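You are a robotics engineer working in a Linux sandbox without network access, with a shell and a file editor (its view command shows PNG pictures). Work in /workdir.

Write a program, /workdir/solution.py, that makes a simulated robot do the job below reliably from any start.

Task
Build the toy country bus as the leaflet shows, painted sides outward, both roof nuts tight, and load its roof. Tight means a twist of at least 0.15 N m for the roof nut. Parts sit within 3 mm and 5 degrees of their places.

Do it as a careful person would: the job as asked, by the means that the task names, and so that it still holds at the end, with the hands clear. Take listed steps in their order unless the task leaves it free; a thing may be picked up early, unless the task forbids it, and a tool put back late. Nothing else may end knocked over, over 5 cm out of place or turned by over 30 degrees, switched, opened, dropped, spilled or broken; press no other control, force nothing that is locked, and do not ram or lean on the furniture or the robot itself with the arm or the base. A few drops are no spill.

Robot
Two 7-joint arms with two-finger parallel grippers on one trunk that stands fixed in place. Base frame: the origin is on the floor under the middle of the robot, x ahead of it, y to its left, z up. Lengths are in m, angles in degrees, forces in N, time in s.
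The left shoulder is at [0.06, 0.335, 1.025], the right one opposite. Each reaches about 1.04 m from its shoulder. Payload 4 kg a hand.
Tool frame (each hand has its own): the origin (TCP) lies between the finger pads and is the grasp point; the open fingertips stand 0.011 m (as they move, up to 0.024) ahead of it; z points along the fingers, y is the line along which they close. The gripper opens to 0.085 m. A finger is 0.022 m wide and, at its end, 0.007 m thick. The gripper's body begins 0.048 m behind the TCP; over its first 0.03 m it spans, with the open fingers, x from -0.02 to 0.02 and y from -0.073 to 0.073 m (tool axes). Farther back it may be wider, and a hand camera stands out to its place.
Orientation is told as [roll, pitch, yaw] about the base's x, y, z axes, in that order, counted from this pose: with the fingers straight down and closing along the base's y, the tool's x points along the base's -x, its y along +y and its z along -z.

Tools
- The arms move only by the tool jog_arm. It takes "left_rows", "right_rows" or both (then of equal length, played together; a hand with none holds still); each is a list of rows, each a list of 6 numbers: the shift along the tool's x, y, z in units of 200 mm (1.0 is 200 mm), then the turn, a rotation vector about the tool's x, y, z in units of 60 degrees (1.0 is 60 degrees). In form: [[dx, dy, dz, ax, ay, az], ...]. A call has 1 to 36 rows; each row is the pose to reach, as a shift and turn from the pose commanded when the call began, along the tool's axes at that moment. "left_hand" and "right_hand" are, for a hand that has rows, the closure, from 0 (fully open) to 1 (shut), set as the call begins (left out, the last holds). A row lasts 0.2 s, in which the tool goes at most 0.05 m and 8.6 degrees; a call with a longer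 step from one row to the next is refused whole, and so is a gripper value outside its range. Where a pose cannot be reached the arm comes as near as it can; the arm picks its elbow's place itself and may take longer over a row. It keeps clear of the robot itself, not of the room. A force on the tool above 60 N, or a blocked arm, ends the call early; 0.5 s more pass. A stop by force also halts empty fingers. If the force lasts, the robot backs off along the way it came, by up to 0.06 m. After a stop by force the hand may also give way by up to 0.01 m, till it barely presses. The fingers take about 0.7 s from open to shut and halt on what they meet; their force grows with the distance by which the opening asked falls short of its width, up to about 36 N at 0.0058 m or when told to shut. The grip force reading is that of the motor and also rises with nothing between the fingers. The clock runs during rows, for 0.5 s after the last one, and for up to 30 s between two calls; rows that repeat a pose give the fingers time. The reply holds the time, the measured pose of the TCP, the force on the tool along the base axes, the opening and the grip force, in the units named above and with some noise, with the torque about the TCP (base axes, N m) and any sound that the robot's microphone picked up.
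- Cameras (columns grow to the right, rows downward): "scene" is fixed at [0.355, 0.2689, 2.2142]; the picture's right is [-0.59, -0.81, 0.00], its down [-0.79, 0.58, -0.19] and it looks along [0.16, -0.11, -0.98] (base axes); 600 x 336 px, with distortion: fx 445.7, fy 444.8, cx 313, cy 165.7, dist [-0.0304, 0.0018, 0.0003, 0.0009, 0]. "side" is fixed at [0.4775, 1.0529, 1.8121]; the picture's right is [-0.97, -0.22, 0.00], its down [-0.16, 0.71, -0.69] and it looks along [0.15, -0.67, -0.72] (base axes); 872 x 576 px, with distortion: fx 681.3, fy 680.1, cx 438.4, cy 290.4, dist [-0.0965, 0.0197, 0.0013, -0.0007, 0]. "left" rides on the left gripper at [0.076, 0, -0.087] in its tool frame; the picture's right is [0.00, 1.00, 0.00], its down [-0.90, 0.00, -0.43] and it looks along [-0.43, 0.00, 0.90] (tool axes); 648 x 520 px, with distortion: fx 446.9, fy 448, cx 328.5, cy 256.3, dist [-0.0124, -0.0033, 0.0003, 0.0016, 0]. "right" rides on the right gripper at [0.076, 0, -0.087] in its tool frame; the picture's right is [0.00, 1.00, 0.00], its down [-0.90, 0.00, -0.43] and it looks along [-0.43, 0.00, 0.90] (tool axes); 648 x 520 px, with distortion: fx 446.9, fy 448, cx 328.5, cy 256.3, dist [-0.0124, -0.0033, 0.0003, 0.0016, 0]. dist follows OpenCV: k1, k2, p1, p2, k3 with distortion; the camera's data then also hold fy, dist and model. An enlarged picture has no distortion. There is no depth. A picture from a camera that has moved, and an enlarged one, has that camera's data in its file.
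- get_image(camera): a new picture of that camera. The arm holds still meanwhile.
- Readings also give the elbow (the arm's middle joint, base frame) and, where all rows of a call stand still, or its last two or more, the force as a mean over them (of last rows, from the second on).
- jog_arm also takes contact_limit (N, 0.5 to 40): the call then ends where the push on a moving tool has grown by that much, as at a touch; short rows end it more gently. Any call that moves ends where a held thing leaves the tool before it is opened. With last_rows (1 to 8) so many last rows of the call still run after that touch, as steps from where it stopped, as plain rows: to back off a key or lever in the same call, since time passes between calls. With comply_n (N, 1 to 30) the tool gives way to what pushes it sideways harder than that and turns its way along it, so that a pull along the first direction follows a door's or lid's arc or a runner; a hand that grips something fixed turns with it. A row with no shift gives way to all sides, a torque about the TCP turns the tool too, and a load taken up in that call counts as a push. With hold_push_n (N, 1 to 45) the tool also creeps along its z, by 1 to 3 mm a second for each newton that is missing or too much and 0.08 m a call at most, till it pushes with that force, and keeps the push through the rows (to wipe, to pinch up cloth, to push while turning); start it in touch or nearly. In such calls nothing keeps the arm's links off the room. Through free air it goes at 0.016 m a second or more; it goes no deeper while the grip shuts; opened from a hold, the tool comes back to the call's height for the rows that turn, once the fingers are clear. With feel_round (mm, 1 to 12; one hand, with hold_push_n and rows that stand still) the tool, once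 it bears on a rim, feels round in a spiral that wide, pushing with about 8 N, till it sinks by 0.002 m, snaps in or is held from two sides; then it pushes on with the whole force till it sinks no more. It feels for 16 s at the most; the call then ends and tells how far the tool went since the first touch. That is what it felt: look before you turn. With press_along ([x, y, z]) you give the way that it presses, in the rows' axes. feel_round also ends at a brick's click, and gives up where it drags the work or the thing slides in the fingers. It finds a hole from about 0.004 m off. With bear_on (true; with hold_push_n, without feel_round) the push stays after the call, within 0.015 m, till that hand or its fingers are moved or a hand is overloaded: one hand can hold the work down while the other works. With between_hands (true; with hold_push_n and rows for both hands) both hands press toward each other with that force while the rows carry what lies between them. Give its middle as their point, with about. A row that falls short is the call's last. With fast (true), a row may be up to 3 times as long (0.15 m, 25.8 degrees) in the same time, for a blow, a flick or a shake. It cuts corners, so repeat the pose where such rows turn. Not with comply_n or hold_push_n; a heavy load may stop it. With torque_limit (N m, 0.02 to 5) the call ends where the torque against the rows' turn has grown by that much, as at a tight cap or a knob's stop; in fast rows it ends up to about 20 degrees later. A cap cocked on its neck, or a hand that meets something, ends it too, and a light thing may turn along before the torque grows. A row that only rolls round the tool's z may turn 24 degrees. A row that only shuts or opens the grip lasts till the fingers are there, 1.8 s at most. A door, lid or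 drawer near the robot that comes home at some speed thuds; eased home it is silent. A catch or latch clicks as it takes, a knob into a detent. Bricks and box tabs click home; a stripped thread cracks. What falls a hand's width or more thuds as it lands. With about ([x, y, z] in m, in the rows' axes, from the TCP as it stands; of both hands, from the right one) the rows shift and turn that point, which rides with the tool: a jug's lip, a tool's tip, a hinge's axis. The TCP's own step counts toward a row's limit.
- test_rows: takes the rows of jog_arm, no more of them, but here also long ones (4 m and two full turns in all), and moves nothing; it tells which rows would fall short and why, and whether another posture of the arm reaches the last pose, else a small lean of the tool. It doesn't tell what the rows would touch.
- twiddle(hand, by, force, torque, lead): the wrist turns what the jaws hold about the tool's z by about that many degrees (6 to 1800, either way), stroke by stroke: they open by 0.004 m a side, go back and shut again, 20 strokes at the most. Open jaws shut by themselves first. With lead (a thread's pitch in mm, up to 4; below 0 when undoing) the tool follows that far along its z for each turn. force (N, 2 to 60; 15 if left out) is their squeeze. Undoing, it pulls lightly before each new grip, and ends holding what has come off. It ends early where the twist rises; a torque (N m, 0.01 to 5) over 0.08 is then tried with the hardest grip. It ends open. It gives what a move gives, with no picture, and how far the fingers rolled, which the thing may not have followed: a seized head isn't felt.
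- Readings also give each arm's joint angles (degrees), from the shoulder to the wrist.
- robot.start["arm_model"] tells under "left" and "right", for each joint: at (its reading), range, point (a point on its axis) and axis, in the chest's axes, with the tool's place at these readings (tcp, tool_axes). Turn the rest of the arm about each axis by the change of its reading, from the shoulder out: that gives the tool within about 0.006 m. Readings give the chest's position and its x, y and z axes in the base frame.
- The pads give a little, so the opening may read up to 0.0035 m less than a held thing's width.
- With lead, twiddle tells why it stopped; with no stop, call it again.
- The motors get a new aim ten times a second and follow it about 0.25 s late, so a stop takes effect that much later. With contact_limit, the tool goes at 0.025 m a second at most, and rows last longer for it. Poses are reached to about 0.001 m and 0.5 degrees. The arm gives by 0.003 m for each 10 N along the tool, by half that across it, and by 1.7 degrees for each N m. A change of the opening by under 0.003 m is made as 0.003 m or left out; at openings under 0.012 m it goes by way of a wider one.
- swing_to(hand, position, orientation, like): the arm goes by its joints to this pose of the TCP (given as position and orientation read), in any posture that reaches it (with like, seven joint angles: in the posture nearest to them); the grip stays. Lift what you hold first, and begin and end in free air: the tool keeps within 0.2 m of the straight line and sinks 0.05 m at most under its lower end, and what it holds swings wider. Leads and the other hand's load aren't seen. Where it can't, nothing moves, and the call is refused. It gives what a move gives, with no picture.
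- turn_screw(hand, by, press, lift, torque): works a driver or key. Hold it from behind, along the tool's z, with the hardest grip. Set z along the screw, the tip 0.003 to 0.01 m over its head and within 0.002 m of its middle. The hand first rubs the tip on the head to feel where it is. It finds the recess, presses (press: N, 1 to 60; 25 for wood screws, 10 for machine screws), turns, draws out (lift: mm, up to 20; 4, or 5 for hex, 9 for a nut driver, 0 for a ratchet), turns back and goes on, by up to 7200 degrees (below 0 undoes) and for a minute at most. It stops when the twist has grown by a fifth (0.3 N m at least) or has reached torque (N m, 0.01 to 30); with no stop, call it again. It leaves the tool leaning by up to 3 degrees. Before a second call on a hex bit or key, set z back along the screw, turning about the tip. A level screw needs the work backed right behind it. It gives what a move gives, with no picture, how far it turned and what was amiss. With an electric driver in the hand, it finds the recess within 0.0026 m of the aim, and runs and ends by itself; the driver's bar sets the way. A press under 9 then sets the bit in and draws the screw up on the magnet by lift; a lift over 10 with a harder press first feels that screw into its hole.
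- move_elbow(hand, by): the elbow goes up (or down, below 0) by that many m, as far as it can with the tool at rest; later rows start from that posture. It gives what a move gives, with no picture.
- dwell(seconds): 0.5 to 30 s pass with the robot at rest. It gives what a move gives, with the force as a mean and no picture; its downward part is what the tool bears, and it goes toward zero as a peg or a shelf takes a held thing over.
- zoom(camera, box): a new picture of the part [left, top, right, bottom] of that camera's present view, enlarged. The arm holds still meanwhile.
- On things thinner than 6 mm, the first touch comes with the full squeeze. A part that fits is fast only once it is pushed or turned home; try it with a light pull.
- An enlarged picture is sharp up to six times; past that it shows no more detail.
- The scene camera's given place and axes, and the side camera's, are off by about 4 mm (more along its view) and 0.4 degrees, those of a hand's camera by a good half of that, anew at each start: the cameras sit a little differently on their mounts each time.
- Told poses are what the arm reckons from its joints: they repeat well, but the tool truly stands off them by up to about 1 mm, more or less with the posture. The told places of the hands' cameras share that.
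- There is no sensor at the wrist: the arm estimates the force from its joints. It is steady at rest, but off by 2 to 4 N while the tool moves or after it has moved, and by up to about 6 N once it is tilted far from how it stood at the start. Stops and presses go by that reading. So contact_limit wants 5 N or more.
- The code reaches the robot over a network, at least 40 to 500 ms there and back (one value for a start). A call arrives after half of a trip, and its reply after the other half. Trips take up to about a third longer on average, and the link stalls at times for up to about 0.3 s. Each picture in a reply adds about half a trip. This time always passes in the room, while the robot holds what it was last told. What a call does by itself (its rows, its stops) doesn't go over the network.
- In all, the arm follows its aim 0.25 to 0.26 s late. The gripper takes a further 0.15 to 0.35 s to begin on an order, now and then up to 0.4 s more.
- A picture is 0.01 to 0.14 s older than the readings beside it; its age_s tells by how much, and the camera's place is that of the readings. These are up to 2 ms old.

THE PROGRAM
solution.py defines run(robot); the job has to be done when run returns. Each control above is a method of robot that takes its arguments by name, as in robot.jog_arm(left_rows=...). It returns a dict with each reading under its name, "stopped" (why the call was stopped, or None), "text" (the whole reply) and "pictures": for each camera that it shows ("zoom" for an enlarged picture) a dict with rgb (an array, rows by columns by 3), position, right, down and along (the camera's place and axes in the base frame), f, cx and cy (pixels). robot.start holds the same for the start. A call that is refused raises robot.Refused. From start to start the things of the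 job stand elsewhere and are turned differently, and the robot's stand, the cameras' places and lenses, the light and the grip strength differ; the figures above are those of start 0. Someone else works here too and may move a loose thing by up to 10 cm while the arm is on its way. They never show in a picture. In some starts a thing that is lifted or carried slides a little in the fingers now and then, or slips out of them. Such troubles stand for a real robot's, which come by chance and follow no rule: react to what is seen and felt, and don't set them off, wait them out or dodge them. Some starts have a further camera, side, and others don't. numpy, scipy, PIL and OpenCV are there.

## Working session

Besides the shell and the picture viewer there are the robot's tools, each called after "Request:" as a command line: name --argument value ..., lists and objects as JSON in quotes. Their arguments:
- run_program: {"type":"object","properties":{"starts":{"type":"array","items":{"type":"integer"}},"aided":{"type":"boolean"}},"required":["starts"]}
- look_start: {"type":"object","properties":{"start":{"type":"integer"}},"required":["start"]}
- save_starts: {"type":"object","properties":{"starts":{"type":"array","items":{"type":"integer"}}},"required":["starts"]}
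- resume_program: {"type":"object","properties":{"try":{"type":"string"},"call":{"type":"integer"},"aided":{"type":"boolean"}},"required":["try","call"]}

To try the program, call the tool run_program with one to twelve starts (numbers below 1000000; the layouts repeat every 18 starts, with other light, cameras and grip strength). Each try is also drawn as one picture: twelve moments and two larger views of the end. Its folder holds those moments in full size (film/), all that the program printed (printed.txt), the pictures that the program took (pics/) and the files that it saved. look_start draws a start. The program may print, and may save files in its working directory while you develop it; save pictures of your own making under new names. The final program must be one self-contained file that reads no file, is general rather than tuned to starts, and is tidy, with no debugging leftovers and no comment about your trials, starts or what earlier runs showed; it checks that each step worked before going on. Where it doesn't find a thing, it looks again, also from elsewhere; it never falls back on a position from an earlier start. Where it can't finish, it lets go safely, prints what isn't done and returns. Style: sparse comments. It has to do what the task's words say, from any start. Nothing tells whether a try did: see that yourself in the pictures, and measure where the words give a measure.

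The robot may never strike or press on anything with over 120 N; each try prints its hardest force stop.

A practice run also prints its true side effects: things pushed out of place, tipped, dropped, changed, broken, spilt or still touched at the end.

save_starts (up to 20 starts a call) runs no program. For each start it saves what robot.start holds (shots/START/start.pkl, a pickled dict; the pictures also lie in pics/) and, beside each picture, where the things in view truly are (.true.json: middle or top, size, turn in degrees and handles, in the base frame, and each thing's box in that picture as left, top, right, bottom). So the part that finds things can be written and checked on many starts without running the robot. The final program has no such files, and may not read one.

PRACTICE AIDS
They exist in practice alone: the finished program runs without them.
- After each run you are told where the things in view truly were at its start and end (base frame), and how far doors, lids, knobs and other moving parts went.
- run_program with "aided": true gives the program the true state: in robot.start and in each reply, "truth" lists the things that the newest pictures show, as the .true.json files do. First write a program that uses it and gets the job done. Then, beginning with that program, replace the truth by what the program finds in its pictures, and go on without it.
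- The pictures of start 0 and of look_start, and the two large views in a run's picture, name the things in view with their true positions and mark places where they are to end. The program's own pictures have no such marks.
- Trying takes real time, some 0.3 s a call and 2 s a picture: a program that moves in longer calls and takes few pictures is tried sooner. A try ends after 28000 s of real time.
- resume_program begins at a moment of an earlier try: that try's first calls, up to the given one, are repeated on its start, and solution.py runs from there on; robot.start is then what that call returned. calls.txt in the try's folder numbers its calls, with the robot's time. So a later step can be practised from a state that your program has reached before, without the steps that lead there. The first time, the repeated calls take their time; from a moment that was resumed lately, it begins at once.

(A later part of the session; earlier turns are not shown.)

```bash
cd /workdir; cat src/p2_models.py src/p4_arm.py
```

```text
SEAT_X = dict(green=-45.5, orange=-3.5, purple=38.5, teal=80.5)
SCREEN_X, TAIL_X, BOARD_X, BOARD_Y = -84.5, 122.5, 19.0, 45.0
DECK_PEGS = ([(-158.6, -20), (-158.6, 20), (-135.6, 0), (-108.6, 0), (155.5, 14), (155.5, 38)]
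             + [(x, y) for x in (SCREEN_X, TAIL_X) for y in (-30, 30)]
             + [(x, y) for x in SEAT_X.values() for y in (-22, 22)]
             + [(BOARD_X + x, y) for x in (-74.5, 74.5) for y in (-BOARD_Y, BOARD_Y)])
ROOF_PEGS = [(-122, -25), (-122, 25), (-58, 22), (-34, 22), (-58, -22), (-34, -22),
             (2, 24), (26, 24), (12, -22), (66, 0)]
ROOF_HOLES, ROOF_TOP = (-96.7, 110.3), 8.5


# The leaflet's steps: each part with what it stands on and its place there (mm, degrees).
STEPS = [('bonnet', 'chassis', (-122.1, 0, 0, 0)), ('grille', 'chassis', (-158.6, 0, 0, 0)),
         ('tailboard', 'chassis', (TAIL_X, 0, 0, 0)), ('windscreen', 'chassis', (SCREEN_X, 0, 0, 0)),
         *[(f'{paint} seat', 'chassis', (x, 0, 0, 0)) for paint, x in SEAT_X.items()],
         ('board', 'chassis', (BOARD_X, BOARD_Y, 0, 180)), ('board', 'chassis', (BOARD_X, -BOARD_Y, 0, 0)),
         ('roof', 'chassis', (SCREEN_X - ROOF_HOLES[0], 0, 88, 0)),
         *[('nut', 'roof', (x, 0, ROOF_TOP, 0)) for x in ROOF_HOLES],
         ('ladder', 'chassis', (155.5, 26, 0, 0)), ('crest', 'roof', (-122.2, 0, ROOF_TOP, 0)),
         ('wheel', 'roof', (66.2, 0, ROOF_TOP, 0)), ('churn', 'roof', (12.1, -22, ROOF_TOP, 0)),
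         ('suitcase', 'roof', (14.1, 24, ROOF_TOP, 0)), ('oranges', 'roof', (-46, 22, ROOF_TOP, 0)),
         ('sack', 'roof', (-46, -22, ROOF_TOP, 0))]
LOCKED_IN = [k for k, (kind, _, _) in enumerate(STEPS) if kind.split()[-1] in ('tailboard', 'windscreen', 'seat', 'board', 'nut')]
ALIKE_BOTH_WAYS = ('bonnet', 'ladder', 'suitcase', 'oranges', 'sack')


def seat(paint):
    return Shape([box(13, 37, (0, 20), paint), box((5, 13), 37, (20, 49.5), paint, 2.0)])


def make_shapes():
    arch = [(28, 28), (24.2, 34.5), (14, 39.3), (0, 41)]
    shapes = {
        'chassis': Shape(
            [box((-167.2, 168.2), 52, (-11.5, 0), 'wood'), box((-160, 150), 35, (-30, -12), 'black')]
            + [lathe((x, -28), [(s * 55.5, 19.5), (s * 58, 22), (s * 66, 22), (s * 68, 19.5)], 'black', axis=1, sides=24)
               for x in (-123, 74.5) for s in (-1, 1)]
            + [peg(x, y, 0) for x, y in DECK_PEGS], spacing=3.0),
        'bonnet': Shape([box(28, 28, (0, 28), 'red'), Solid([(x, s * y, z) for x in (-27.7, 27.7) for s in (-1, 1) for y, z in arch], 'red')]),
        'grille': Shape([box(7, 34, (0, 42), 'grey'), box((-17, -7), 45, (0.5, 10), 'black', 1.5)]
                        + [lathe((y, 28), [(-10, 5), (-7, 7)], 'yellow', axis=0) for y in (-22, 22)]),
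        'windscreen': Shape(
            [box(8, 50, (0, 44), 'yellow'), box(6, 50, (78, 88), 'yellow', 1.0), stud(88),
             lathe((-22, 32), [(8, 12), (12, 12)], 'black', axis=0)]
            + [box(5, y, (44, 78), 'yellow', 1.0) for y in ((-50, -40), (40, 50))] + [box(4.5, 3, (44, 78), 'yellow', 1.0)],
            mark='black'),
        'tailboard': Shape([box(8, 50, (0, 88), 'blue'), stud(88),
                            box((8, 8.05), 44, (8, 80), 'not blue', decal=(1, 0, 0))], mark='not blue'),
        'board': Shape([box(93.5, 6, (0, 22), 'cream'),
                        box(92, (-6.05, -6), (1, 21), 'not cream', decal=(0, -1, 0))], mark='not cream'),
        'roof': Shape(
            [box((-130, 129.4), 56, (0, ROOF_TOP), 'cream')] + [box((-72.7, 86.7), y, (ROOF_TOP, 22.6), 'red', 1.0) for y in ((-55.7, -49.6), (49.6, 55.7))]
            + [peg(x, y, ROOF_TOP) for x, y in ROOF_PEGS] + [disc((x, 0), ROOF_TOP, 3.7, 'black') for x in ROOF_HOLES], spacing=3.0),
        'nut': Shape([lathe((0, 0), [(2.5, 13), (12, 13)], 'brass', sides=12), lathe((0, 0), [(0, 7), (2.5, 7)], 'black'),
                      disc((0, 0), 12, 3.4, 'black')], is_round=True),
        'ladder': Shape([box(11, 20, (0, 14), 'red')]
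                        + [box(4, y, (14, 104), 'red', 1.0) for y in ((-19, -13), (13, 19))]
                        + [box(3, 13, (z - 2.5, z + 2.5), 'cream', 1.0) for z in (30, 52, 74, 96)]),
        'crest': Shape([box(6, 42, (0, 22), 'green'),
                        box((-6.05, -6), 40, (2, 20), 'not green', decal=(-1, 0, 0))], mark='not green'),
        'wheel': Shape([lathe((0, 0), [(0, 22), (14, 22)], 'black', sides=24),
                        disc((0, 0), 14, 12.6, 'yellow'), disc((0, 0), 14.05, 3.5, 'black')], is_round=True),
        'churn': Shape([lathe((0, 0), [(0, 13.8), (29, 13.8), (36.5, 9)], 'grey'),
                        lathe((0, 0), [(36.5, 9.2), (42.7, 9.2)], 'grey')], is_round=True),
        'suitcase': Shape([box(24, 10, (0, 34), 'brown')]
                          + [box(x, 10.3, (2, 34.2), 'cream') for x in ((-16, -12), (12, 16))]),
        'oranges': Shape([box(21, 16, (0, 22), 'peg')]
                         + [lathe((x, y), [(22, 6.2), (25, 5.4), (27.3, 3.1), (28.2, 0.5)], 'orange', sides=8)
                            for x in (-13, 0, 13) for y in (-7.2, 7.2)]),
        'sack': Shape([box(21, 14, (0, 13), 'tan'), box(24, 17, (12.5, 30.5), 'tan', 7.5)]
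                      + [box(17, y, (31, 31.05), 'green', decal=(0, 0, 1)) for y in ((-6.5, -3.5), (3.5, 6.5))]),
        'table': Shape([box(350, 550, (-30, 0), 'table')], spacing=8.0),
        'leaflet': Shape([Solid([(x, y, z) for x in (-210, 210) for y, z in ((0, 0), (0, 5), (148, 262), (151, 260))], 'paper'),
                          box(210, (5, 190), (0, 3))], spacing=6.0),
    }
    shapes.update({f'{paint} seat': seat(paint) for paint in SEAT_X})
    return shapes


SHAPES = make_shapes()


# ---------------------------------------------------------------- the arms

DOWN = np.diag([-1.0, 1.0, -1.0, 1.0])
CAMERA = frame(np.array([75.8, 0, -86.75]) * MM) @ turn('y', -25.48) @ turn('z', 90)
WIDE = 85 * MM
UPPER_ARM, FOREARM, WRIST = 0.4208, 0.3143, 0.3095
STRETCH = UPPER_ARM + FOREARM - 5 * MM


class Trouble(Exception):
    """A step that did not work out."""


def tool_pose(position, yaw, lean=(0, 0)):
    """The hand pointing down, rolled by yaw, then tipped by a level rotation vector (degrees)."""
    return twist(np.r_[position, np.radians(lean), 0]) @ turn('z', yaw) @ DOWN


def fingertip(width):
    """How far the fingertips stand ahead of the TCP at this opening."""
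    return np.sqrt((57.15 * MM) ** 2 - (width / 2 - 5 * MM) ** 2) - 32.5 * MM


def open_pads():
    half, tip = 42.65, fingertip(85.3 * MM) / MM
    profile = [(10.85, tip - 37.1), (10.85, tip - 4), (10.3, tip - 2), (8.85, tip - 0.55), (6.85, tip)]
    return Shape([Solid([(s * x, side * (half + y), z) for x, z in profile for s in (-1, 1) for y in layer])
                  for side in (-1, 1) for layer in ((0, 1.5), (1.5, 6.7))], spacing=1.5)


@functools.lru_cache(None)
def gripper(millimetres):
    """The hand's solids in the tool frame at an opening."""
    h, t = millimetres / 2, fingertip(millimetres * MM) / MM
    links = [(11.0, [(h, t), (h + 7, t), (h + 7, t - 37.5), (h, t - 37.5)]),
             (7.5, [(h + 6, t - 6), (h + 13.5, t - 15), (h + 13.5, t - 38), (h + 6, t - 38)]),
             (14.5, [(h + 6, t - 36), (h + 15, t - 33), (h + 33, t - 41), (h + 33, t - 56), (h + 3, t - 50)]),
             (15.0, [(h + 34, t - 42), (h + 20, t - 50), (45, -96), (68, -96), (max(66, h + 34), -68)]),
             (19.5, [(h + 2, t - 38), (h + 15, t - 38), (h + 15, t - 52), (22, -90), (4, -90), (h + 1, t - 48)])]
    fingers = [Solid([(s * x, side * y, z) for y, z in profile for s in (-1, 1)])
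               for x, profile in links for side in (-1, 1)]
    camera = Solid([(x, y, z) for x, z in ((58, -93), (88, -80), (104, -110), (85, -140), (30, -140)) for y in (-19, 19)])
    return Shape(fingers + [
        box(22, 40, (-100, -47)), lathe((0, 0), [(-140, 41), (-76, 41)]), box((-58, -28), 19, (-126, -81)), camera,
        lathe((0, 0), [(-360, 50), (-140, 50)]), box((0, 90), 48, (-200, -133))], spacing=1000)


class Arm:
    def __init__(self, robot, hand):
        self.robot, self.hand = robot, hand
        self.side = 1 if hand == 'left' else -1
        self.shoulder = np.array(robot.start['chest position']) + robot.start['arm_model'][hand]['point'][1]
        self.note(robot.start)
        self.aim, self.readings = self.pose, 1
        self.mount, self.bias = np.eye(4), np.eye(4)
        self.held, self.grip, self.span = None, None, None

    def note(self, reply):
        turned = Rotation.from_euler('xyz', reply[f'{self.hand}_orientation'], degrees=True)
        self.pose = frame(reply[f'{self.hand}_position'], turned.as_matrix()) @ DOWN
        self.width = reply[f'{self.hand}_gripper_width']
        self.roll = reply[f'{self.hand}_joint angles'][6]
        self.force = np.array(reply[f'{self.hand}_ft_force'])

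    @property
    def tool(self):
        """The tool's pose as the camera's data tell it, which differs a little from the readings."""
        return self.pose @ self.bias

    def attitude(self, T):
        """The yaw and lean that tool_pose takes, with the yaw within the last joint's travel."""
        axis = np.cross(-UP, T[:3, 2])
        lean = unit(axis) * np.arctan2(np.linalg.norm(axis), -T[2, 2])
        middle = 180 + self.bearing(T) - (self.side * self.roll if T is self.aim else 0)
        yaw = yaw_of(twist(np.r_[0, 0, 0, -lean]) @ T @ DOWN)
        return middle + wrap(yaw - middle), np.degrees(lean[:2])

    def bearing(self, T):
        x, y, _ = T[:3, 3] - WRIST * T[:3, 2] - self.shoulder
        return np.degrees(np.arctan2(y, x))

    def slack(self, T):
        """How far the pose lies within this arm's reach (m); below zero it is out of reach."""
        reach = T[:3, 3] - WRIST * T[:3, 2] - self.shoulder
        distance = np.linalg.norm(reach)
        slack = STRETCH - distance
        if slack < 0:
            return slack
        ahead = reach / distance
        along = (UPPER_ARM ** 2 - FOREARM ** 2 + distance ** 2) / (2 * distance)
        elbow = along * ahead + np.sqrt(max(UPPER_ARM ** 2 - along ** 2, 0)) * unit(UP - ahead[2] * ahead)
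        bend = np.degrees(np.arccos(np.clip(unit(reach - elbow) @ T[:3, 2], -1, 1)))
        roll = abs(self.attitude(T)[0] - 180 - self.bearing(T))
        return min(slack, (110 - bend) * 3 * MM, (135 - roll) * 3 * MM, distance - 0.33)

    def ease(self, T):
        """The slack at a pose and at the height that it is entered from."""
        slack = self.slack(raised(T, 30 * MM))
        return min(slack, self.slack(T)) if slack > -15 * MM else slack

    def within(self, T):
        """The pose, drawn level toward the shoulder if it is too far off."""
        reach = T[:3, 3] - WRIST * T[:3, 2] - self.shoulder
        level = np.sqrt(max(STRETCH ** 2 - reach[2] ** 2, 0))
        return frame(unit(reach * (1, 1, 0)) * min(0, level - np.hypot(*reach[:2]))) @ T

    def viewpoint(self, eye, target):
        """The easiest pose that puts the camera at eye, looking at the target."""
        along = unit(np.subtract(target, eye))
        right = unit(np.cross(along, (1, 0, 0.01)))
        camera = frame(eye, np.c_[right, np.cross(along, right), along])
        poses = [camera @ turn('z', roll) @ inv(CAMERA) for roll in range(0, 360, 15)]
        return max(poses, key=lambda T: min(self.slack(T), 30 * MM) + 0.002 * T[0, 0] - 0.03 * T[2, 2])

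    def line(self, start, goal, step=45 * MM):
        """Poses from one to the other in steps that a row can take."""
        (yaw0, lean0), (yaw1, lean1) = self.attitude(start), self.attitude(goal)
        swing = np.hypot(yaw1 - yaw0, np.linalg.norm(lean1 - lean0))
        shift = goal[:3, 3] - start[:3, 3]
        count = int(max(np.linalg.norm(shift) / step, swing / 7.5)) + 1
        return [tool_pose(start[:3, 3] + s * shift, yaw0 + s * (yaw1 - yaw0), lean0 + s * (lean1 - lean0))
                for s in np.arange(1, count + 1) / count]

    def follow(self, poses, opening=None, **options):
        """Runs through the poses. Returns why it ended early, or None."""
        if opening is not None:
            options[f'{self.hand}_hand'] = float(np.clip(1 - opening / WIDE, 0, 1))
        count = next((k for k, T in enumerate(poses) if k == 36 or (k and gap(self.aim, T)[1] > 165)), len(poses))
        rows = [(untwist(inv(self.aim) @ T) / np.repeat([0.2, np.pi / 3], 3)).tolist() for T in poses[:count]]
        reply = self.robot.jog_arm(**{f'{self.hand}_rows': rows}, **options)
        self.note(reply)
        stopped = reply['stopped'] or ('out of reach' if 'out of reach' in reply['text'] else None)
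        if stopped:
            self.aim, self.readings = self.pose, 0
            return stopped
        self.aim = poses[count - 1]
        return self.follow(poses[count:], **options) if count < len(poses) else None

    def glide(self, goal, opening=None, step=45 * MM, **options):
        poses = self.line(self.aim, goal @ inv(self.bias), step)
        return self.follow([self.within(T) for T in poses], opening, **options)

    def settle(self):
        """In free air, draws the reckoned command toward the readings; a stop leaves it unsure."""
        self.readings += 1
        self.aim = self.aim @ twist(untwist(inv(self.aim) @ self.pose) * max(0.15, 1 / (self.readings + 0.3)))

    def jaws(self, opening):
        self.follow([self.aim], opening)
        return self.width

    def grips(self):
        return self.width > max(self.span - 5 * MM, 1.5 * MM)

    def tighten(self, torque, pitch):
        """Turns what stands between the jaws clockwise: by how much, and whether the twist rose to the torque."""
        reply = self.robot.twiddle(hand=self.hand, by=1800, force=15, torque=torque, lead=pitch / MM)
        self.note(reply)
        self.aim, self.readings = self.pose, 0
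        return reply['fingers rolled'], 'rose to the torque' in (reply['stopped'] or '')

    def picture(self):
        return self.robot.get_image(camera=self.hand)['pictures'][self.hand]

    def view(self, picture):
        """The picture as a view that knows where this hand was."""
        view = View(picture, self.mount)
        view.tool = view.told @ inv(CAMERA)
        view.blockers = [(Shape(gripper(round(self.width / MM)).body[:10], spacing=1000), view.tool)]
        return view

    def look(self):
        view = self.view(self.picture())
        self.bias = inv(self.pose) @ view.tool
        return view

    def calibrate(self, pictures):
        """Finds how the camera sits on its mount from where the open fingers show."""
        views = [View(picture) for picture in pictures]
        for view in views:
            view.pose = CAMERA
        shift = fit(open_pads(), np.eye(4), views, spread(1.9, 0.2)).pose
        self.mount = inv(CAMERA) @ inv(shift) @ CAMERA
```

```bash
cd /workdir; cat src/p6_plan.py src/p7_bench.py
```

```text
# ---------------------------------------------------------------- room for the hand, and ways to grasp

MARGINS = np.array([1, 2, 3, 5, 8, 12]) * MM
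Plan = collections.namedtuple('Plan', 'merit arm start goal grasp width opening')


class Relief:
    """The height of all that stands on the table, in 1 mm cells, widened by each of the margins."""

    def __init__(self, placed, table):
        self.corner = table[:2, 3] - (0.45, 0.65)
        height = np.full((900, 1300), table[2, 3], np.float32)
        for shape, T in placed:
            for solid in shape.body:
                cells = self.cells(apply(T, solid.points))
                (i, j), (k, m) = cells.min(0), cells.max(0) + 1
                places = np.stack(np.mgrid[i:k, j:m], -1) * MM + self.corner
                normals = solid.planes[:, :3] @ T[:3, :3].T
                rate = np.where(np.abs(normals[:, 2]) < 1e-6, 1e-6, normals[:, 2])
                levels = (normals @ T[:3, 3] - solid.planes[:, 3] - places @ normals[:, :2].T) / rate
                top, bottom = levels[..., rate > 0].min(-1), levels[..., rate < 0].max(-1)
                height[i:k, j:m] = np.maximum(height[i:k, j:m], np.where(top >= bottom, top, 0))
        self.maps = []
        for margin, step in zip(MARGINS, np.diff(MARGINS, prepend=0)):
            size = 2 * round(step / MM) + 1
            height = cv2.dilate(height, cv2.getStructuringElement(cv2.MORPH_ELLIPSE, (size, size)))
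            self.maps.append(height + np.float32(0.5 * MM + 0.4 * margin))

    def cells(self, points):
        return np.clip(np.rint((points[..., :2] - self.corner) / MM).astype(np.int32), 0, (899, 1299))

    def distances(self):
        bare = self.maps[0] < self.maps[0].min() + MM
        return cv2.distanceTransform(bare.astype(np.uint8), cv2.DIST_L2, 5) * MM

    def clearance(self, points):
        """The level distance from a cloud of points to the nearest thing."""
        cells = self.cells(points)
        return self.distances[cells[..., 0], cells[..., 1]].min(-1)

    def lift(self, points, grade=-1):
        """How far a cloud of points must rise to keep that margin; below zero it may sink."""
        cells = self.cells(points)
        return (self.maps[grade][cells[..., 0], cells[..., 1]] - points[..., 2]).max(-1)


@functools.lru_cache(None)
def hand_cloud(millimetres):
    """Points on the fingers, and on the rest of the hand, in the tool frame."""
    solids = gripper(millimetres).body
    return (np.vstack([solid.sample(4 * MM) for solid in solids[:4]]),
            np.vstack([solid.sample((9 if solid.radius < 0.1 else 20) * MM) for solid in solids[4:]]))


def hand_lift(relief, opening, axes, places, grade):
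    """How far the hand, turned so and put at each of the places, must rise to keep a margin."""
    fingers, rest = hand_cloud(round(min(opening, WIDE) / MM))
    return np.maximum(relief.lift(places[:, None] + fingers @ axes.T, grade),
                      relief.lift(places[:, None] + rest @ axes.T, min(grade + 2, len(MARGINS) - 1)))


@functools.lru_cache(None)
def faces(shape):
    """Pairs of opposite faces that the pads can take: axis, middle, width, and a 1 mm map of them.

    The map reads 1 where both pads bear, and far below zero where something stands in their way."""
    spans = {(axis, *np.round([solid.points[:, axis].min(), solid.points[:, axis].max()], 4))
             for solid in shape.body if solid.radius > min(15 * MM, 0.9 * shape.radius) or solid.paint == 'brass'
             for axis in range(3)}
    spans |= {(axis, -high, high) for axis, low, high in spans if (axis, -high, -low) in spans}
    found = []
    for axis, low, high in sorted(spans):
        if 5.5 * MM < high - low < 76 * MM:
            plane = np.delete(np.arange(3), axis)
            corner, end = shape.points.min(0)[plane] - 1.5 * MM, shape.points.max(0)[plane] + 2 * MM
            grid = np.stack(np.meshgrid(*map(np.arange, corner, end, (MM, MM)), indexing='ij'), -1)
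            inside = [shape.holds(np.insert(grid, axis, level, -1))
                      for level in (low + 0.6 * MM, high - 0.6 * MM, low - 0.8 * MM, high + 0.8 * MM)]
            bearing = (inside[0] & inside[1]) - 1000.0 * (inside[2] | inside[3])
            if (bearing > 0).sum() > 30:
                found.append((axis, (low + high) / 2, high - low, corner, bearing))
    return found


@functools.lru_cache(50)
def holds(shape, up, leans):
    """Ways to hold a shape whose up is given: width, tool axes, TCP places and their merits, in its frame."""
    up, found = unit(up), []
    for axis, middle, width, corner, bearing in faces(shape):
        closing = np.eye(3)[axis]
        if abs(closing @ up) > 0.72 or (shape.is_round and axis == 0):
            continue
        plane = np.delete(np.arange(3), axis)
        rise = unit(up - closing * (closing @ up))
        side = np.cross(closing, rise)
        patch = np.insert(corner + np.argwhere(bearing > 0) * MM, axis, middle, 1)
        top, tip = (patch @ rise).max(), fingertip(width)
        centre = np.clip(shape.middle @ side, (patch @ side).min(), (patch @ side).max())
        u, v = np.meshgrid(centre + np.arange(-25, 26, 2.5) * MM, top + np.arange(-10 * MM, tip, MM), indexing='ij')
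        places = closing * middle + u.reshape(-1, 1) * side + v.reshape(-1, 1) * rise
        s, t = np.mgrid[-10:11:2, 1:37:2].reshape(2, -1) * MM
        for lean in np.radians(leans):
            ahead = side * np.sin(lean) - rise * np.cos(lean)
            across = np.cross(closing, ahead)
            pad = places[:, None] + s[:, None] * across + (tip - t)[:, None] * ahead
            cells = np.clip(np.rint((pad[..., plane] - corner) / MM).astype(int), 0, np.array(bearing.shape) - 1)
            touch = bearing[cells[..., 0], cells[..., 1]]
            area = 4 * np.where(touch > 0, t < 30 * MM, touch).sum(1)
            good = (area > 30) & ((touch > 0) @ t > 3.3 * MM * (touch > 0).sum(1))
            if good.any():
                share = np.maximum(touch[good], 0) / np.maximum(touch[good], 0).sum(1, keepdims=True)
                arm = np.einsum('ij,ijk->ik', share, pad[good]) - shape.middle
                merit = (4 * np.sqrt(np.minimum(area[good], 300) / 300) - 0.08 * np.abs(arm @ side) / MM
                         - 0.01 * np.abs(arm @ rise) / MM - 0.1 * np.maximum(share @ t / MM - 16, 0)
                         - 1.5 * lean ** 2 - 4 * (closing @ up) ** 2)
                if shape.is_round and axis == 1:
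                    aside = np.abs((places[good] - shape.middle) @ across) / MM
                    merit -= 0.3 * np.maximum(aside - 4, 0) if lean else 100 * (aside > 1)
                found += [(width, np.c_[sign * across, sign * closing, ahead], places[good], merit) for sign in (1, -1)]
    return sorted(found, key=lambda hold: -hold[3].max())


def room(relief, T, axes, places, openings):
    """For each TCP place on a part at T, the number of margins that the hand keeps there."""
    places = apply(T, places)
    _, first, column = np.unique(relief.cells(places) @ (1300, 1), return_index=True, return_inverse=True)
    kept = np.zeros(len(places), int)
    for grade, opening in enumerate(openings):
        floor = places[first, 2] + hand_lift(relief, opening, T[:3, :3] @ axes, places[first], grade)
        kept += (kept == grade) & (places[:, 2] >= floor[column])
        if kept.max() <= grade:
            break
    return kept


def strain(rise):
    """The cost of leaning the hand, from the upward part of its z axis."""
    lean = np.arccos(np.clip(-rise, -1, 1))
    return 1.5 * lean ** 2 + 10 * max(lean - 0.95, 0) ** 2


def best_plan(arms, shape, starts, goals, before, after, leans=range(-60, 61, 5)):
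    """The best way to take a part from one of its start poses to one of the goals, or None.

    Starts and goals are (pose, cost) pairs. before and after are the reliefs at the two ends."""
    worth = np.array([-np.inf, -3.0, -1.2, -0.5, 0.0])
    up = starts[0][0][2, :3]
    best = Plan(-20, *[None] * 6)
    for width, axes, places, merit in holds(shape, tuple(up.round(2)), leans):
        if merit.max() < best.merit:
            break
        level = [(T, cost + max(strain(T[2, :3] @ axes[:, 2]) - strain(up @ axes[:, 2]), 0))
                 for T, cost in goals if T[2, :3] @ axes[:, 2] < -0.15 and abs(T[2, :3] @ axes[:, 1]) < 0.2]
        openings = [width + 2 * margin + 2 * MM for margin in MARGINS[:4] if width + 2 * margin <= WIDE]
        ends = [(starts, before, openings), (level, after, [width + 4.5 * MM] * 4)]
        sample, rooms = frame(places[merit.argmax()], axes), {}
        for arm in arms if level else ():
            total, picks = merit, []
            for end, (poses, relief, widths) in enumerate(ends):
                values = np.full((len(poses), len(places)), -np.inf)
                for k, (T, cost) in enumerate(poses):
                    tool = T @ sample
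                    slack = arm.ease(tool)
                    if slack > -15 * MM:
                        if (end, k) not in rooms:
                            rooms[end, k] = room(relief, T, axes, places, widths)
                        low_view = max(66 * MM - tool[2, :3] @ CAMERA[:3, 3], 0) / (20 * MM)
                        sight_line = np.linspace(apply(T, (0, 0, 15 * MM)), (tool @ CAMERA)[:3, 3], 30)
                        blind = end and relief.lift(sight_line, 0) > 0
                        values[k] = worth[rooms[end, k]] - cost - low_view - blind + min(slack - 25 * MM, 0) / (25 * MM)
                total, picks = total + values.max(0), picks + [values.argmax(0)]
                if total.max() < best.merit:
                    break
            else:
                for n in np.argsort(-total)[:12]:
                    grasp, start, goal = frame(places[n], axes), starts[picks[0][n]][0], level[picks[1][n]][0]
                    if total[n] > best.merit and min(arm.ease(start @ grasp), arm.ease(goal @ grasp)) > 0:
                        best = Plan(total[n], arm, start, goal, grasp, width, min(WIDE, openings[rooms[0, picks[0][n]][n] - 1]))
    return best if best.arm else None


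# ---------------------------------------------------------------- the table and what is known to be on it

TABLE = frame((0.87, 0.08, 0.74))
SEARCH_ORDER = ['chassis', 'roof', 'leaflet', 'tailboard', 'windscreen', 'bonnet', *(f'{paint} seat' for paint in SEAT_X),
                'board', 'board', 'crest', 'ladder', 'grille', 'sack', 'oranges', 'suitcase', 'nut', 'nut', 'wheel', 'churn']
SURE, LIKELY, FOUND = 0.68, 1.0, 1.45
SAG, PLAY, THREAD = 9 * MM, 3.5 * MM, 6 * MM


class Thing:
    """A part. Once it is fitted, base is what it stands on and step is its place in STEPS."""

    def __init__(self, kind):
        self.kind, self.shape = kind, SHAPES[kind]
        self.pose, self.base, self.step = None, None, None

    @property
    def middle(self):
        return apply(self.pose, self.shape.middle)

    @property
    def stands(self):
        return self.pose[2, 2] > 0.9


class Bench:
    """Keeps track of the things and moves the arms among them."""

    def __init__(self, robot):
        self.robot = robot
        self.arms = [Arm(robot, hand) for hand in HANDS]
        self.table = TABLE
        self.things = [Thing(kind) for kind in SEARCH_ORDER]
        self.chassis, self.roof, self.leaflet = self.things[:3]
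        self.active, self.assemblies = None, {}

    @property
    def level(self):
        return self.table[2, 3]

    def family(self, thing):
        """The thing and all that is fitted on it."""
        return [thing] + [rider for part in self.things if part.base is thing for rider in self.family(part)]

    def loose(self):
        return [thing for thing in self.things[1:] if not thing.base and thing is not self.leaflet]

    def site(self, step):
        """What the part of a step stands on, and its place there."""
        _, base, (x, y, z, yaw) = STEPS[step]
        return getattr(self, base), upright(x * MM, y * MM, z * MM, yaw)

    def sits(self, thing, step):
        """Whether a part is on the pegs of that step, or a nut on its stud."""
        base, place = self.site(step)
        above, beside = thing.shape.misfit(thing.pose, base.pose @ place)
        return thing.stands and beside < PLAY and abs(above) < PLAY + THREAD * (thing.kind == 'nut')

    def join(self, thing, step):
        base, place = self.site(step)
        thing.pose, thing.base, thing.step = base.pose @ place, base, step

    def put(self, thing, T):
        """Gives the thing a new pose; all that is joined to it goes along."""
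        shift = T @ inv(thing.pose)
        for member in self.family(self.chassis if thing.base else thing):
            member.pose = shift @ member.pose

    def placed(self, without=()):
        return [(t.shape, t.pose) for t in self.things if t.pose is not None and t not in without]

    def relief(self, without=()):
        return Relief(self.placed([*without, *(arm.held for arm in self.arms)]), self.table)

    def assembly(self, members):
        """One shape for things that are fitted together, in the frame of the first."""
        key = tuple((member, member.step) for member in members)
        if len(members) == 1:
            return members[0].shape
        if key not in self.assemblies:
            back = inv(members[0].pose)
            self.assemblies[key] = Shape([solid.moved(back @ t.pose) for t in members for solid in t.shape.solids], 3.0)
        return self.assemblies[key]

    # ------------------------------------------------------------ moving

    def headroom(self, arm, relief, T, opening=None, grade=-1, sag=0.0):
        """How far the hand, with what it holds, must rise from the pose to stand clear."""
        lift = max(hand_lift(relief, width, T[:3, :3], T[None, :3, 3], grade % len(MARGINS))[0]
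                   for width in {arm.width, opening or arm.width})
        return max(lift, relief.lift(apply(T @ arm.grip, arm.held.shape.cloud), grade) + sag) if arm.held else lift

    def move(self, arm, goal, opening=None, **options):
        """A straight move in free air."""
        stopped = arm.glide(goal, opening, **options)
        if stopped and stopped != 'out of reach':
            raise Trouble(f'the {arm.hand} arm was stopped: {stopped}')
        if arm.held and not arm.grips():
            raise Trouble(f'the {arm.held.kind} left the hand')
        arm.settle()

    def travel(self, arm, goal, opening=None):
        """Up, across and down to the goal, which the hand must be able to reach from above."""
        if self.active not in (None, arm):
            self.park(self.active)
        self.active = arm
        relief, start = self.relief(), arm.tool
        way = [arm.within(T) for T in [start] + arm.line(arm.aim, goal, 12 * MM)]
        height = max(T[2, 3] + self.headroom(arm, relief, T, opening, sag=SAG) for T in way)
        if height > start[2, 3] + MM:
            self.move(arm, raised(arm.aim @ arm.bias, height - start[2, 3]))
        self.move(arm, raised(goal, max(0, height - goal[2, 3])), opening)
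        if height > goal[2, 3] + 0.2 * MM:
            self.move(arm, goal, step=30 * MM)

    def park(self, arm):
        self.active = None
        self.travel(arm, tool_pose((0.42, 0.55 * arm.side, 1.03), 180, (0, -15)))
        self.active = None

    # ------------------------------------------------------------ looking

    def view_from(self, eye, target, arms=None):
        """A picture by whichever open hand gets there most easily."""
        poses = {arm: arm.viewpoint(eye, target) for arm in arms or self.arms}
        arm = max(poses, key=lambda a: min(a.slack(poses[a]), 30 * MM) + 5 * MM * (a is self.active))
        goal = arm.within(poses[arm])
        self.travel(arm, raised(goal, max(0, self.headroom(arm, self.relief(), goal, WIDE))), WIDE)
        return arm, arm.picture()

    def look_at(self, target, offsets):
        eyes = (np.minimum(target + offset, (0.82, 1, 2)) for offset in offsets)
        return [arm.view(picture) for arm, picture in (self.view_from(eye, target) for eye in eyes)]

    def look_round(self, target, distance):
        return self.look_at(target, distance * unit([(0, 0.5, 1), (0.2, 0, 1), (-0.6, 0, 1), (0, -0.5, 1)]))

    def overview(self, shift=0.0):
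        """Views of the whole table from above and from its near side."""
        x = self.table[0, 3] - 0.16 + shift
        views = []
        for arm, rows in zip(self.arms, ((0.1, 0.3, 0.5), (0.0, -0.17, -0.34))):
            stations = [((0.43, rows[0] + 0.1 * arm.side, self.level + 0.36), (x + 0.07, rows[0], self.level))]
            stations += [((x, y + shift, self.level + 0.41), (x, y + shift, self.level)) for y in rows]
            pictures = [self.view_from(eye, target, [arm])[1] for eye, target in stations]
            arm.calibrate(pictures)
            views += [arm.view(picture) for picture in pictures]
        return views

    def sights(self, views, without):
        sights = [Colours(view, self.table) for view in views]
        for sight in sights:
            sight.expect(self.placed(without))
        return sights

    def survey(self):
        """Finds the table and everything on it."""
        for shift in (0.0, -0.05, 0.03):
            views = self.overview(shift)
            self.table = fit(SHAPES['table'], TABLE, views, np.r_[10 * MM, 10 * MM, 0.1 * MM, np.radians([0.01, 0.01, 1])]).pose
            self.park(self.active)
            scene = View(self.robot.get_image(camera='scene')['pictures']['scene'])
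            sights = [Colours(view, self.table) for view in views + [scene]]
            for thing in sorted(self.things, key=lambda t: t.pose is None):
                if thing.pose is None:
                    found = (search(sights, thing.shape, self.table, self.placed(), range(-135, -44, 5)) if thing is self.leaflet
                             else search(sights[:-1], thing.shape, self.table, self.placed()))
                    thing.pose = found[0][1] if found and found[0][0] > FOUND else None
                for sight in sights if thing.pose is not None else ():
                    sight.open &= ~silhouette(sight.view, thing.shape, thing.pose, 1)
            missing = [thing.kind for thing in self.things if thing.pose is None and thing is not self.leaflet]
            if not missing:
                break
        else:
            raise Trouble(f'these were not found: {", ".join(missing)}')
        for thing in self.loose():
            self.orient(thing, views)
            if thing.kind in ALIKE_BOTH_WAYS and thing.pose[:3, 0] @ self.chassis.pose[:3, 0] < 0:
                thing.pose = thing.pose @ turn('z', 180)

    def orient(self, thing, views=()):
        """Tells a standing part's front from its back by its mark."""
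        if thing.shape.mark and thing.stands:
            score = mark_score(self.sights(views, [thing]), thing.shape, thing.pose)
            if abs(score) < 0.7:
                across = thing.pose[:3, int(thing.kind == 'board')]
                views = self.look_at(thing.middle, [0.24 * UP + side * 0.13 * across for side in (1, -1)])
                score += 2 * mark_score(self.sights(views, [thing]), thing.shape, thing.pose)
            if score < -0.3:
                thing.pose = thing.pose @ turn('z', 180)

    def refit(self, shape, T, views, near, far, without, axes=None):
        """A fit with the usual doubt, or with a wide one where that is clearly better."""
        others = self.placed(without)
        close, wide = (fit(shape, T, views, sigma, others, axes) for sigma in (near, far))
        gain = wide.extent * (wide.quality - 0.6) - close.extent * (close.quality - 0.6)
        if wide.quality > close.quality + 0.05 and gain > 0.06 * close.extent + 5:
            return fit(shape, wide.pose, views, near, others, axes)
        return close

    def confirm(self, thing, *views):
        """Corrects the pose of a thing, and of what is fitted on it. False if it isn't there."""
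        members = self.family(thing)
        shape = self.assembly(members)
        askew = thing in self.loose() and shape.offset(thing.pose, shape.laid(thing.pose, self.level)) > PLAY
        near, far = (np.r_[mm * MM, mm * MM, 0.8 * MM, np.radians([1.0 if askew else 0.15] * 2),
                           min(mm * MM / shape.radius, np.radians(degrees))] for mm, degrees in ((1.5, 1.5), (8, 8)))
        T, quality, _ = self.refit(shape, thing.pose, views, near, far, members)
        if quality > SURE:
            self.put(thing, T)
        return quality > SURE

    def confirm_held(self, arm, view):
        """Corrects where the held part sits in the fingers. False if it isn't seen there."""
        thing = arm.held
        sag, closing = 2.0 if thing is self.roof else 0.3, view.tool[:3, 1]
        level = unit(np.cross(closing, UP))
        near, far = (np.r_[along * MM, 0.3 * MM, down * MM, np.radians([sag, degrees, 0.3])]
                     for along, down, degrees in ((1, 1, 0.7), (3, 6, 5)))
        pads = frame((0, 0, fingertip(arm.span) - 8 * MM))
        for swings in ([0], range(-96, 97, 12)):
            guesses = (view.tool @ pads @ turn('y', swing) @ inv(pads) @ arm.grip for swing in swings)
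            fits = [self.refit(thing.shape, T, [view], near, far, [thing], np.c_[level, closing, np.cross(level, closing)])
                    for T in guesses]
            T, quality, _ = max(fits, key=lambda found: (found.quality - SURE) * found.extent)
            if quality > SURE:
                arm.grip = inv(view.tool) @ T
                break
        thing.pose = view.tool @ arm.grip
        return quality > SURE

    def refind(self, thing, views):
        """Searches for a thing that isn't where it was: in these views, then on the whole table."""
        members, last = self.family(thing), thing.pose
        shape = self.assembly(members)
        for everywhere in (False, True):
            views = views + self.overview() if everywhere else views
            sights, others = self.sights(views, members), self.placed(members)
            standing = search(sights, shape, self.table, others)[:1]
            if thing is self.chassis:
                if standing and standing[0][0] > FOUND:
                    return self.put(thing, standing[0][1])
                continue
            places = [*blobs(sights, shape, self.relief(members), self.table), *(apply(T, shape.middle) for _, T in standing)]
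            merit, thing.pose = search_freely(sights, shape, places, self.level, others, last)
            if merit > LIKELY:
                close = self.look_round(thing.middle, 0.15 + shape.radius)
                merit, thing.pose = search_freely(self.sights(close, members), shape, [thing.middle], self.level, others, thing.pose)
                if merit > FOUND:
                    self.confirm(self.chassis, *close)
                    return self.orient(thing, close)
            thing.pose = last
        raise Trouble(f'the {thing.kind} was not found')

    def has_moved(self, thing, views):
        members = self.family(thing)
        shape = self.assembly(members)
        T, quality, extent = fit(shape, thing.pose, views, spread(1, 1), self.placed(members))
        return extent > 60 and (quality < SURE or shape.offset(T, thing.pose) > PLAY)

    def review(self, focus):
        """Looks again at a thing and at all that is near it, and searches for what has moved."""
        views = self.look_round(focus.middle, 0.38)
        if not self.confirm(self.chassis, *views) and self.has_moved(self.chassis, views):
            self.refind(self.chassis, views)
        others = [t for t in self.loose() if t is not focus]
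        if focus in self.loose():
            self.refind(focus, views)
        others += [t for t in self.things if t.base and self.family(t) == [t] and not (self.roof.base and t.step in LOCKED_IN)]
        for thing in (t for t in others if self.has_moved(t, views)):
            step, thing.base, thing.step = thing.step, None, None
            with contextlib.suppress(Trouble):
                self.refind(thing, views)
            if step is not None and self.sits(thing, step):
                self.join(thing, step)
```

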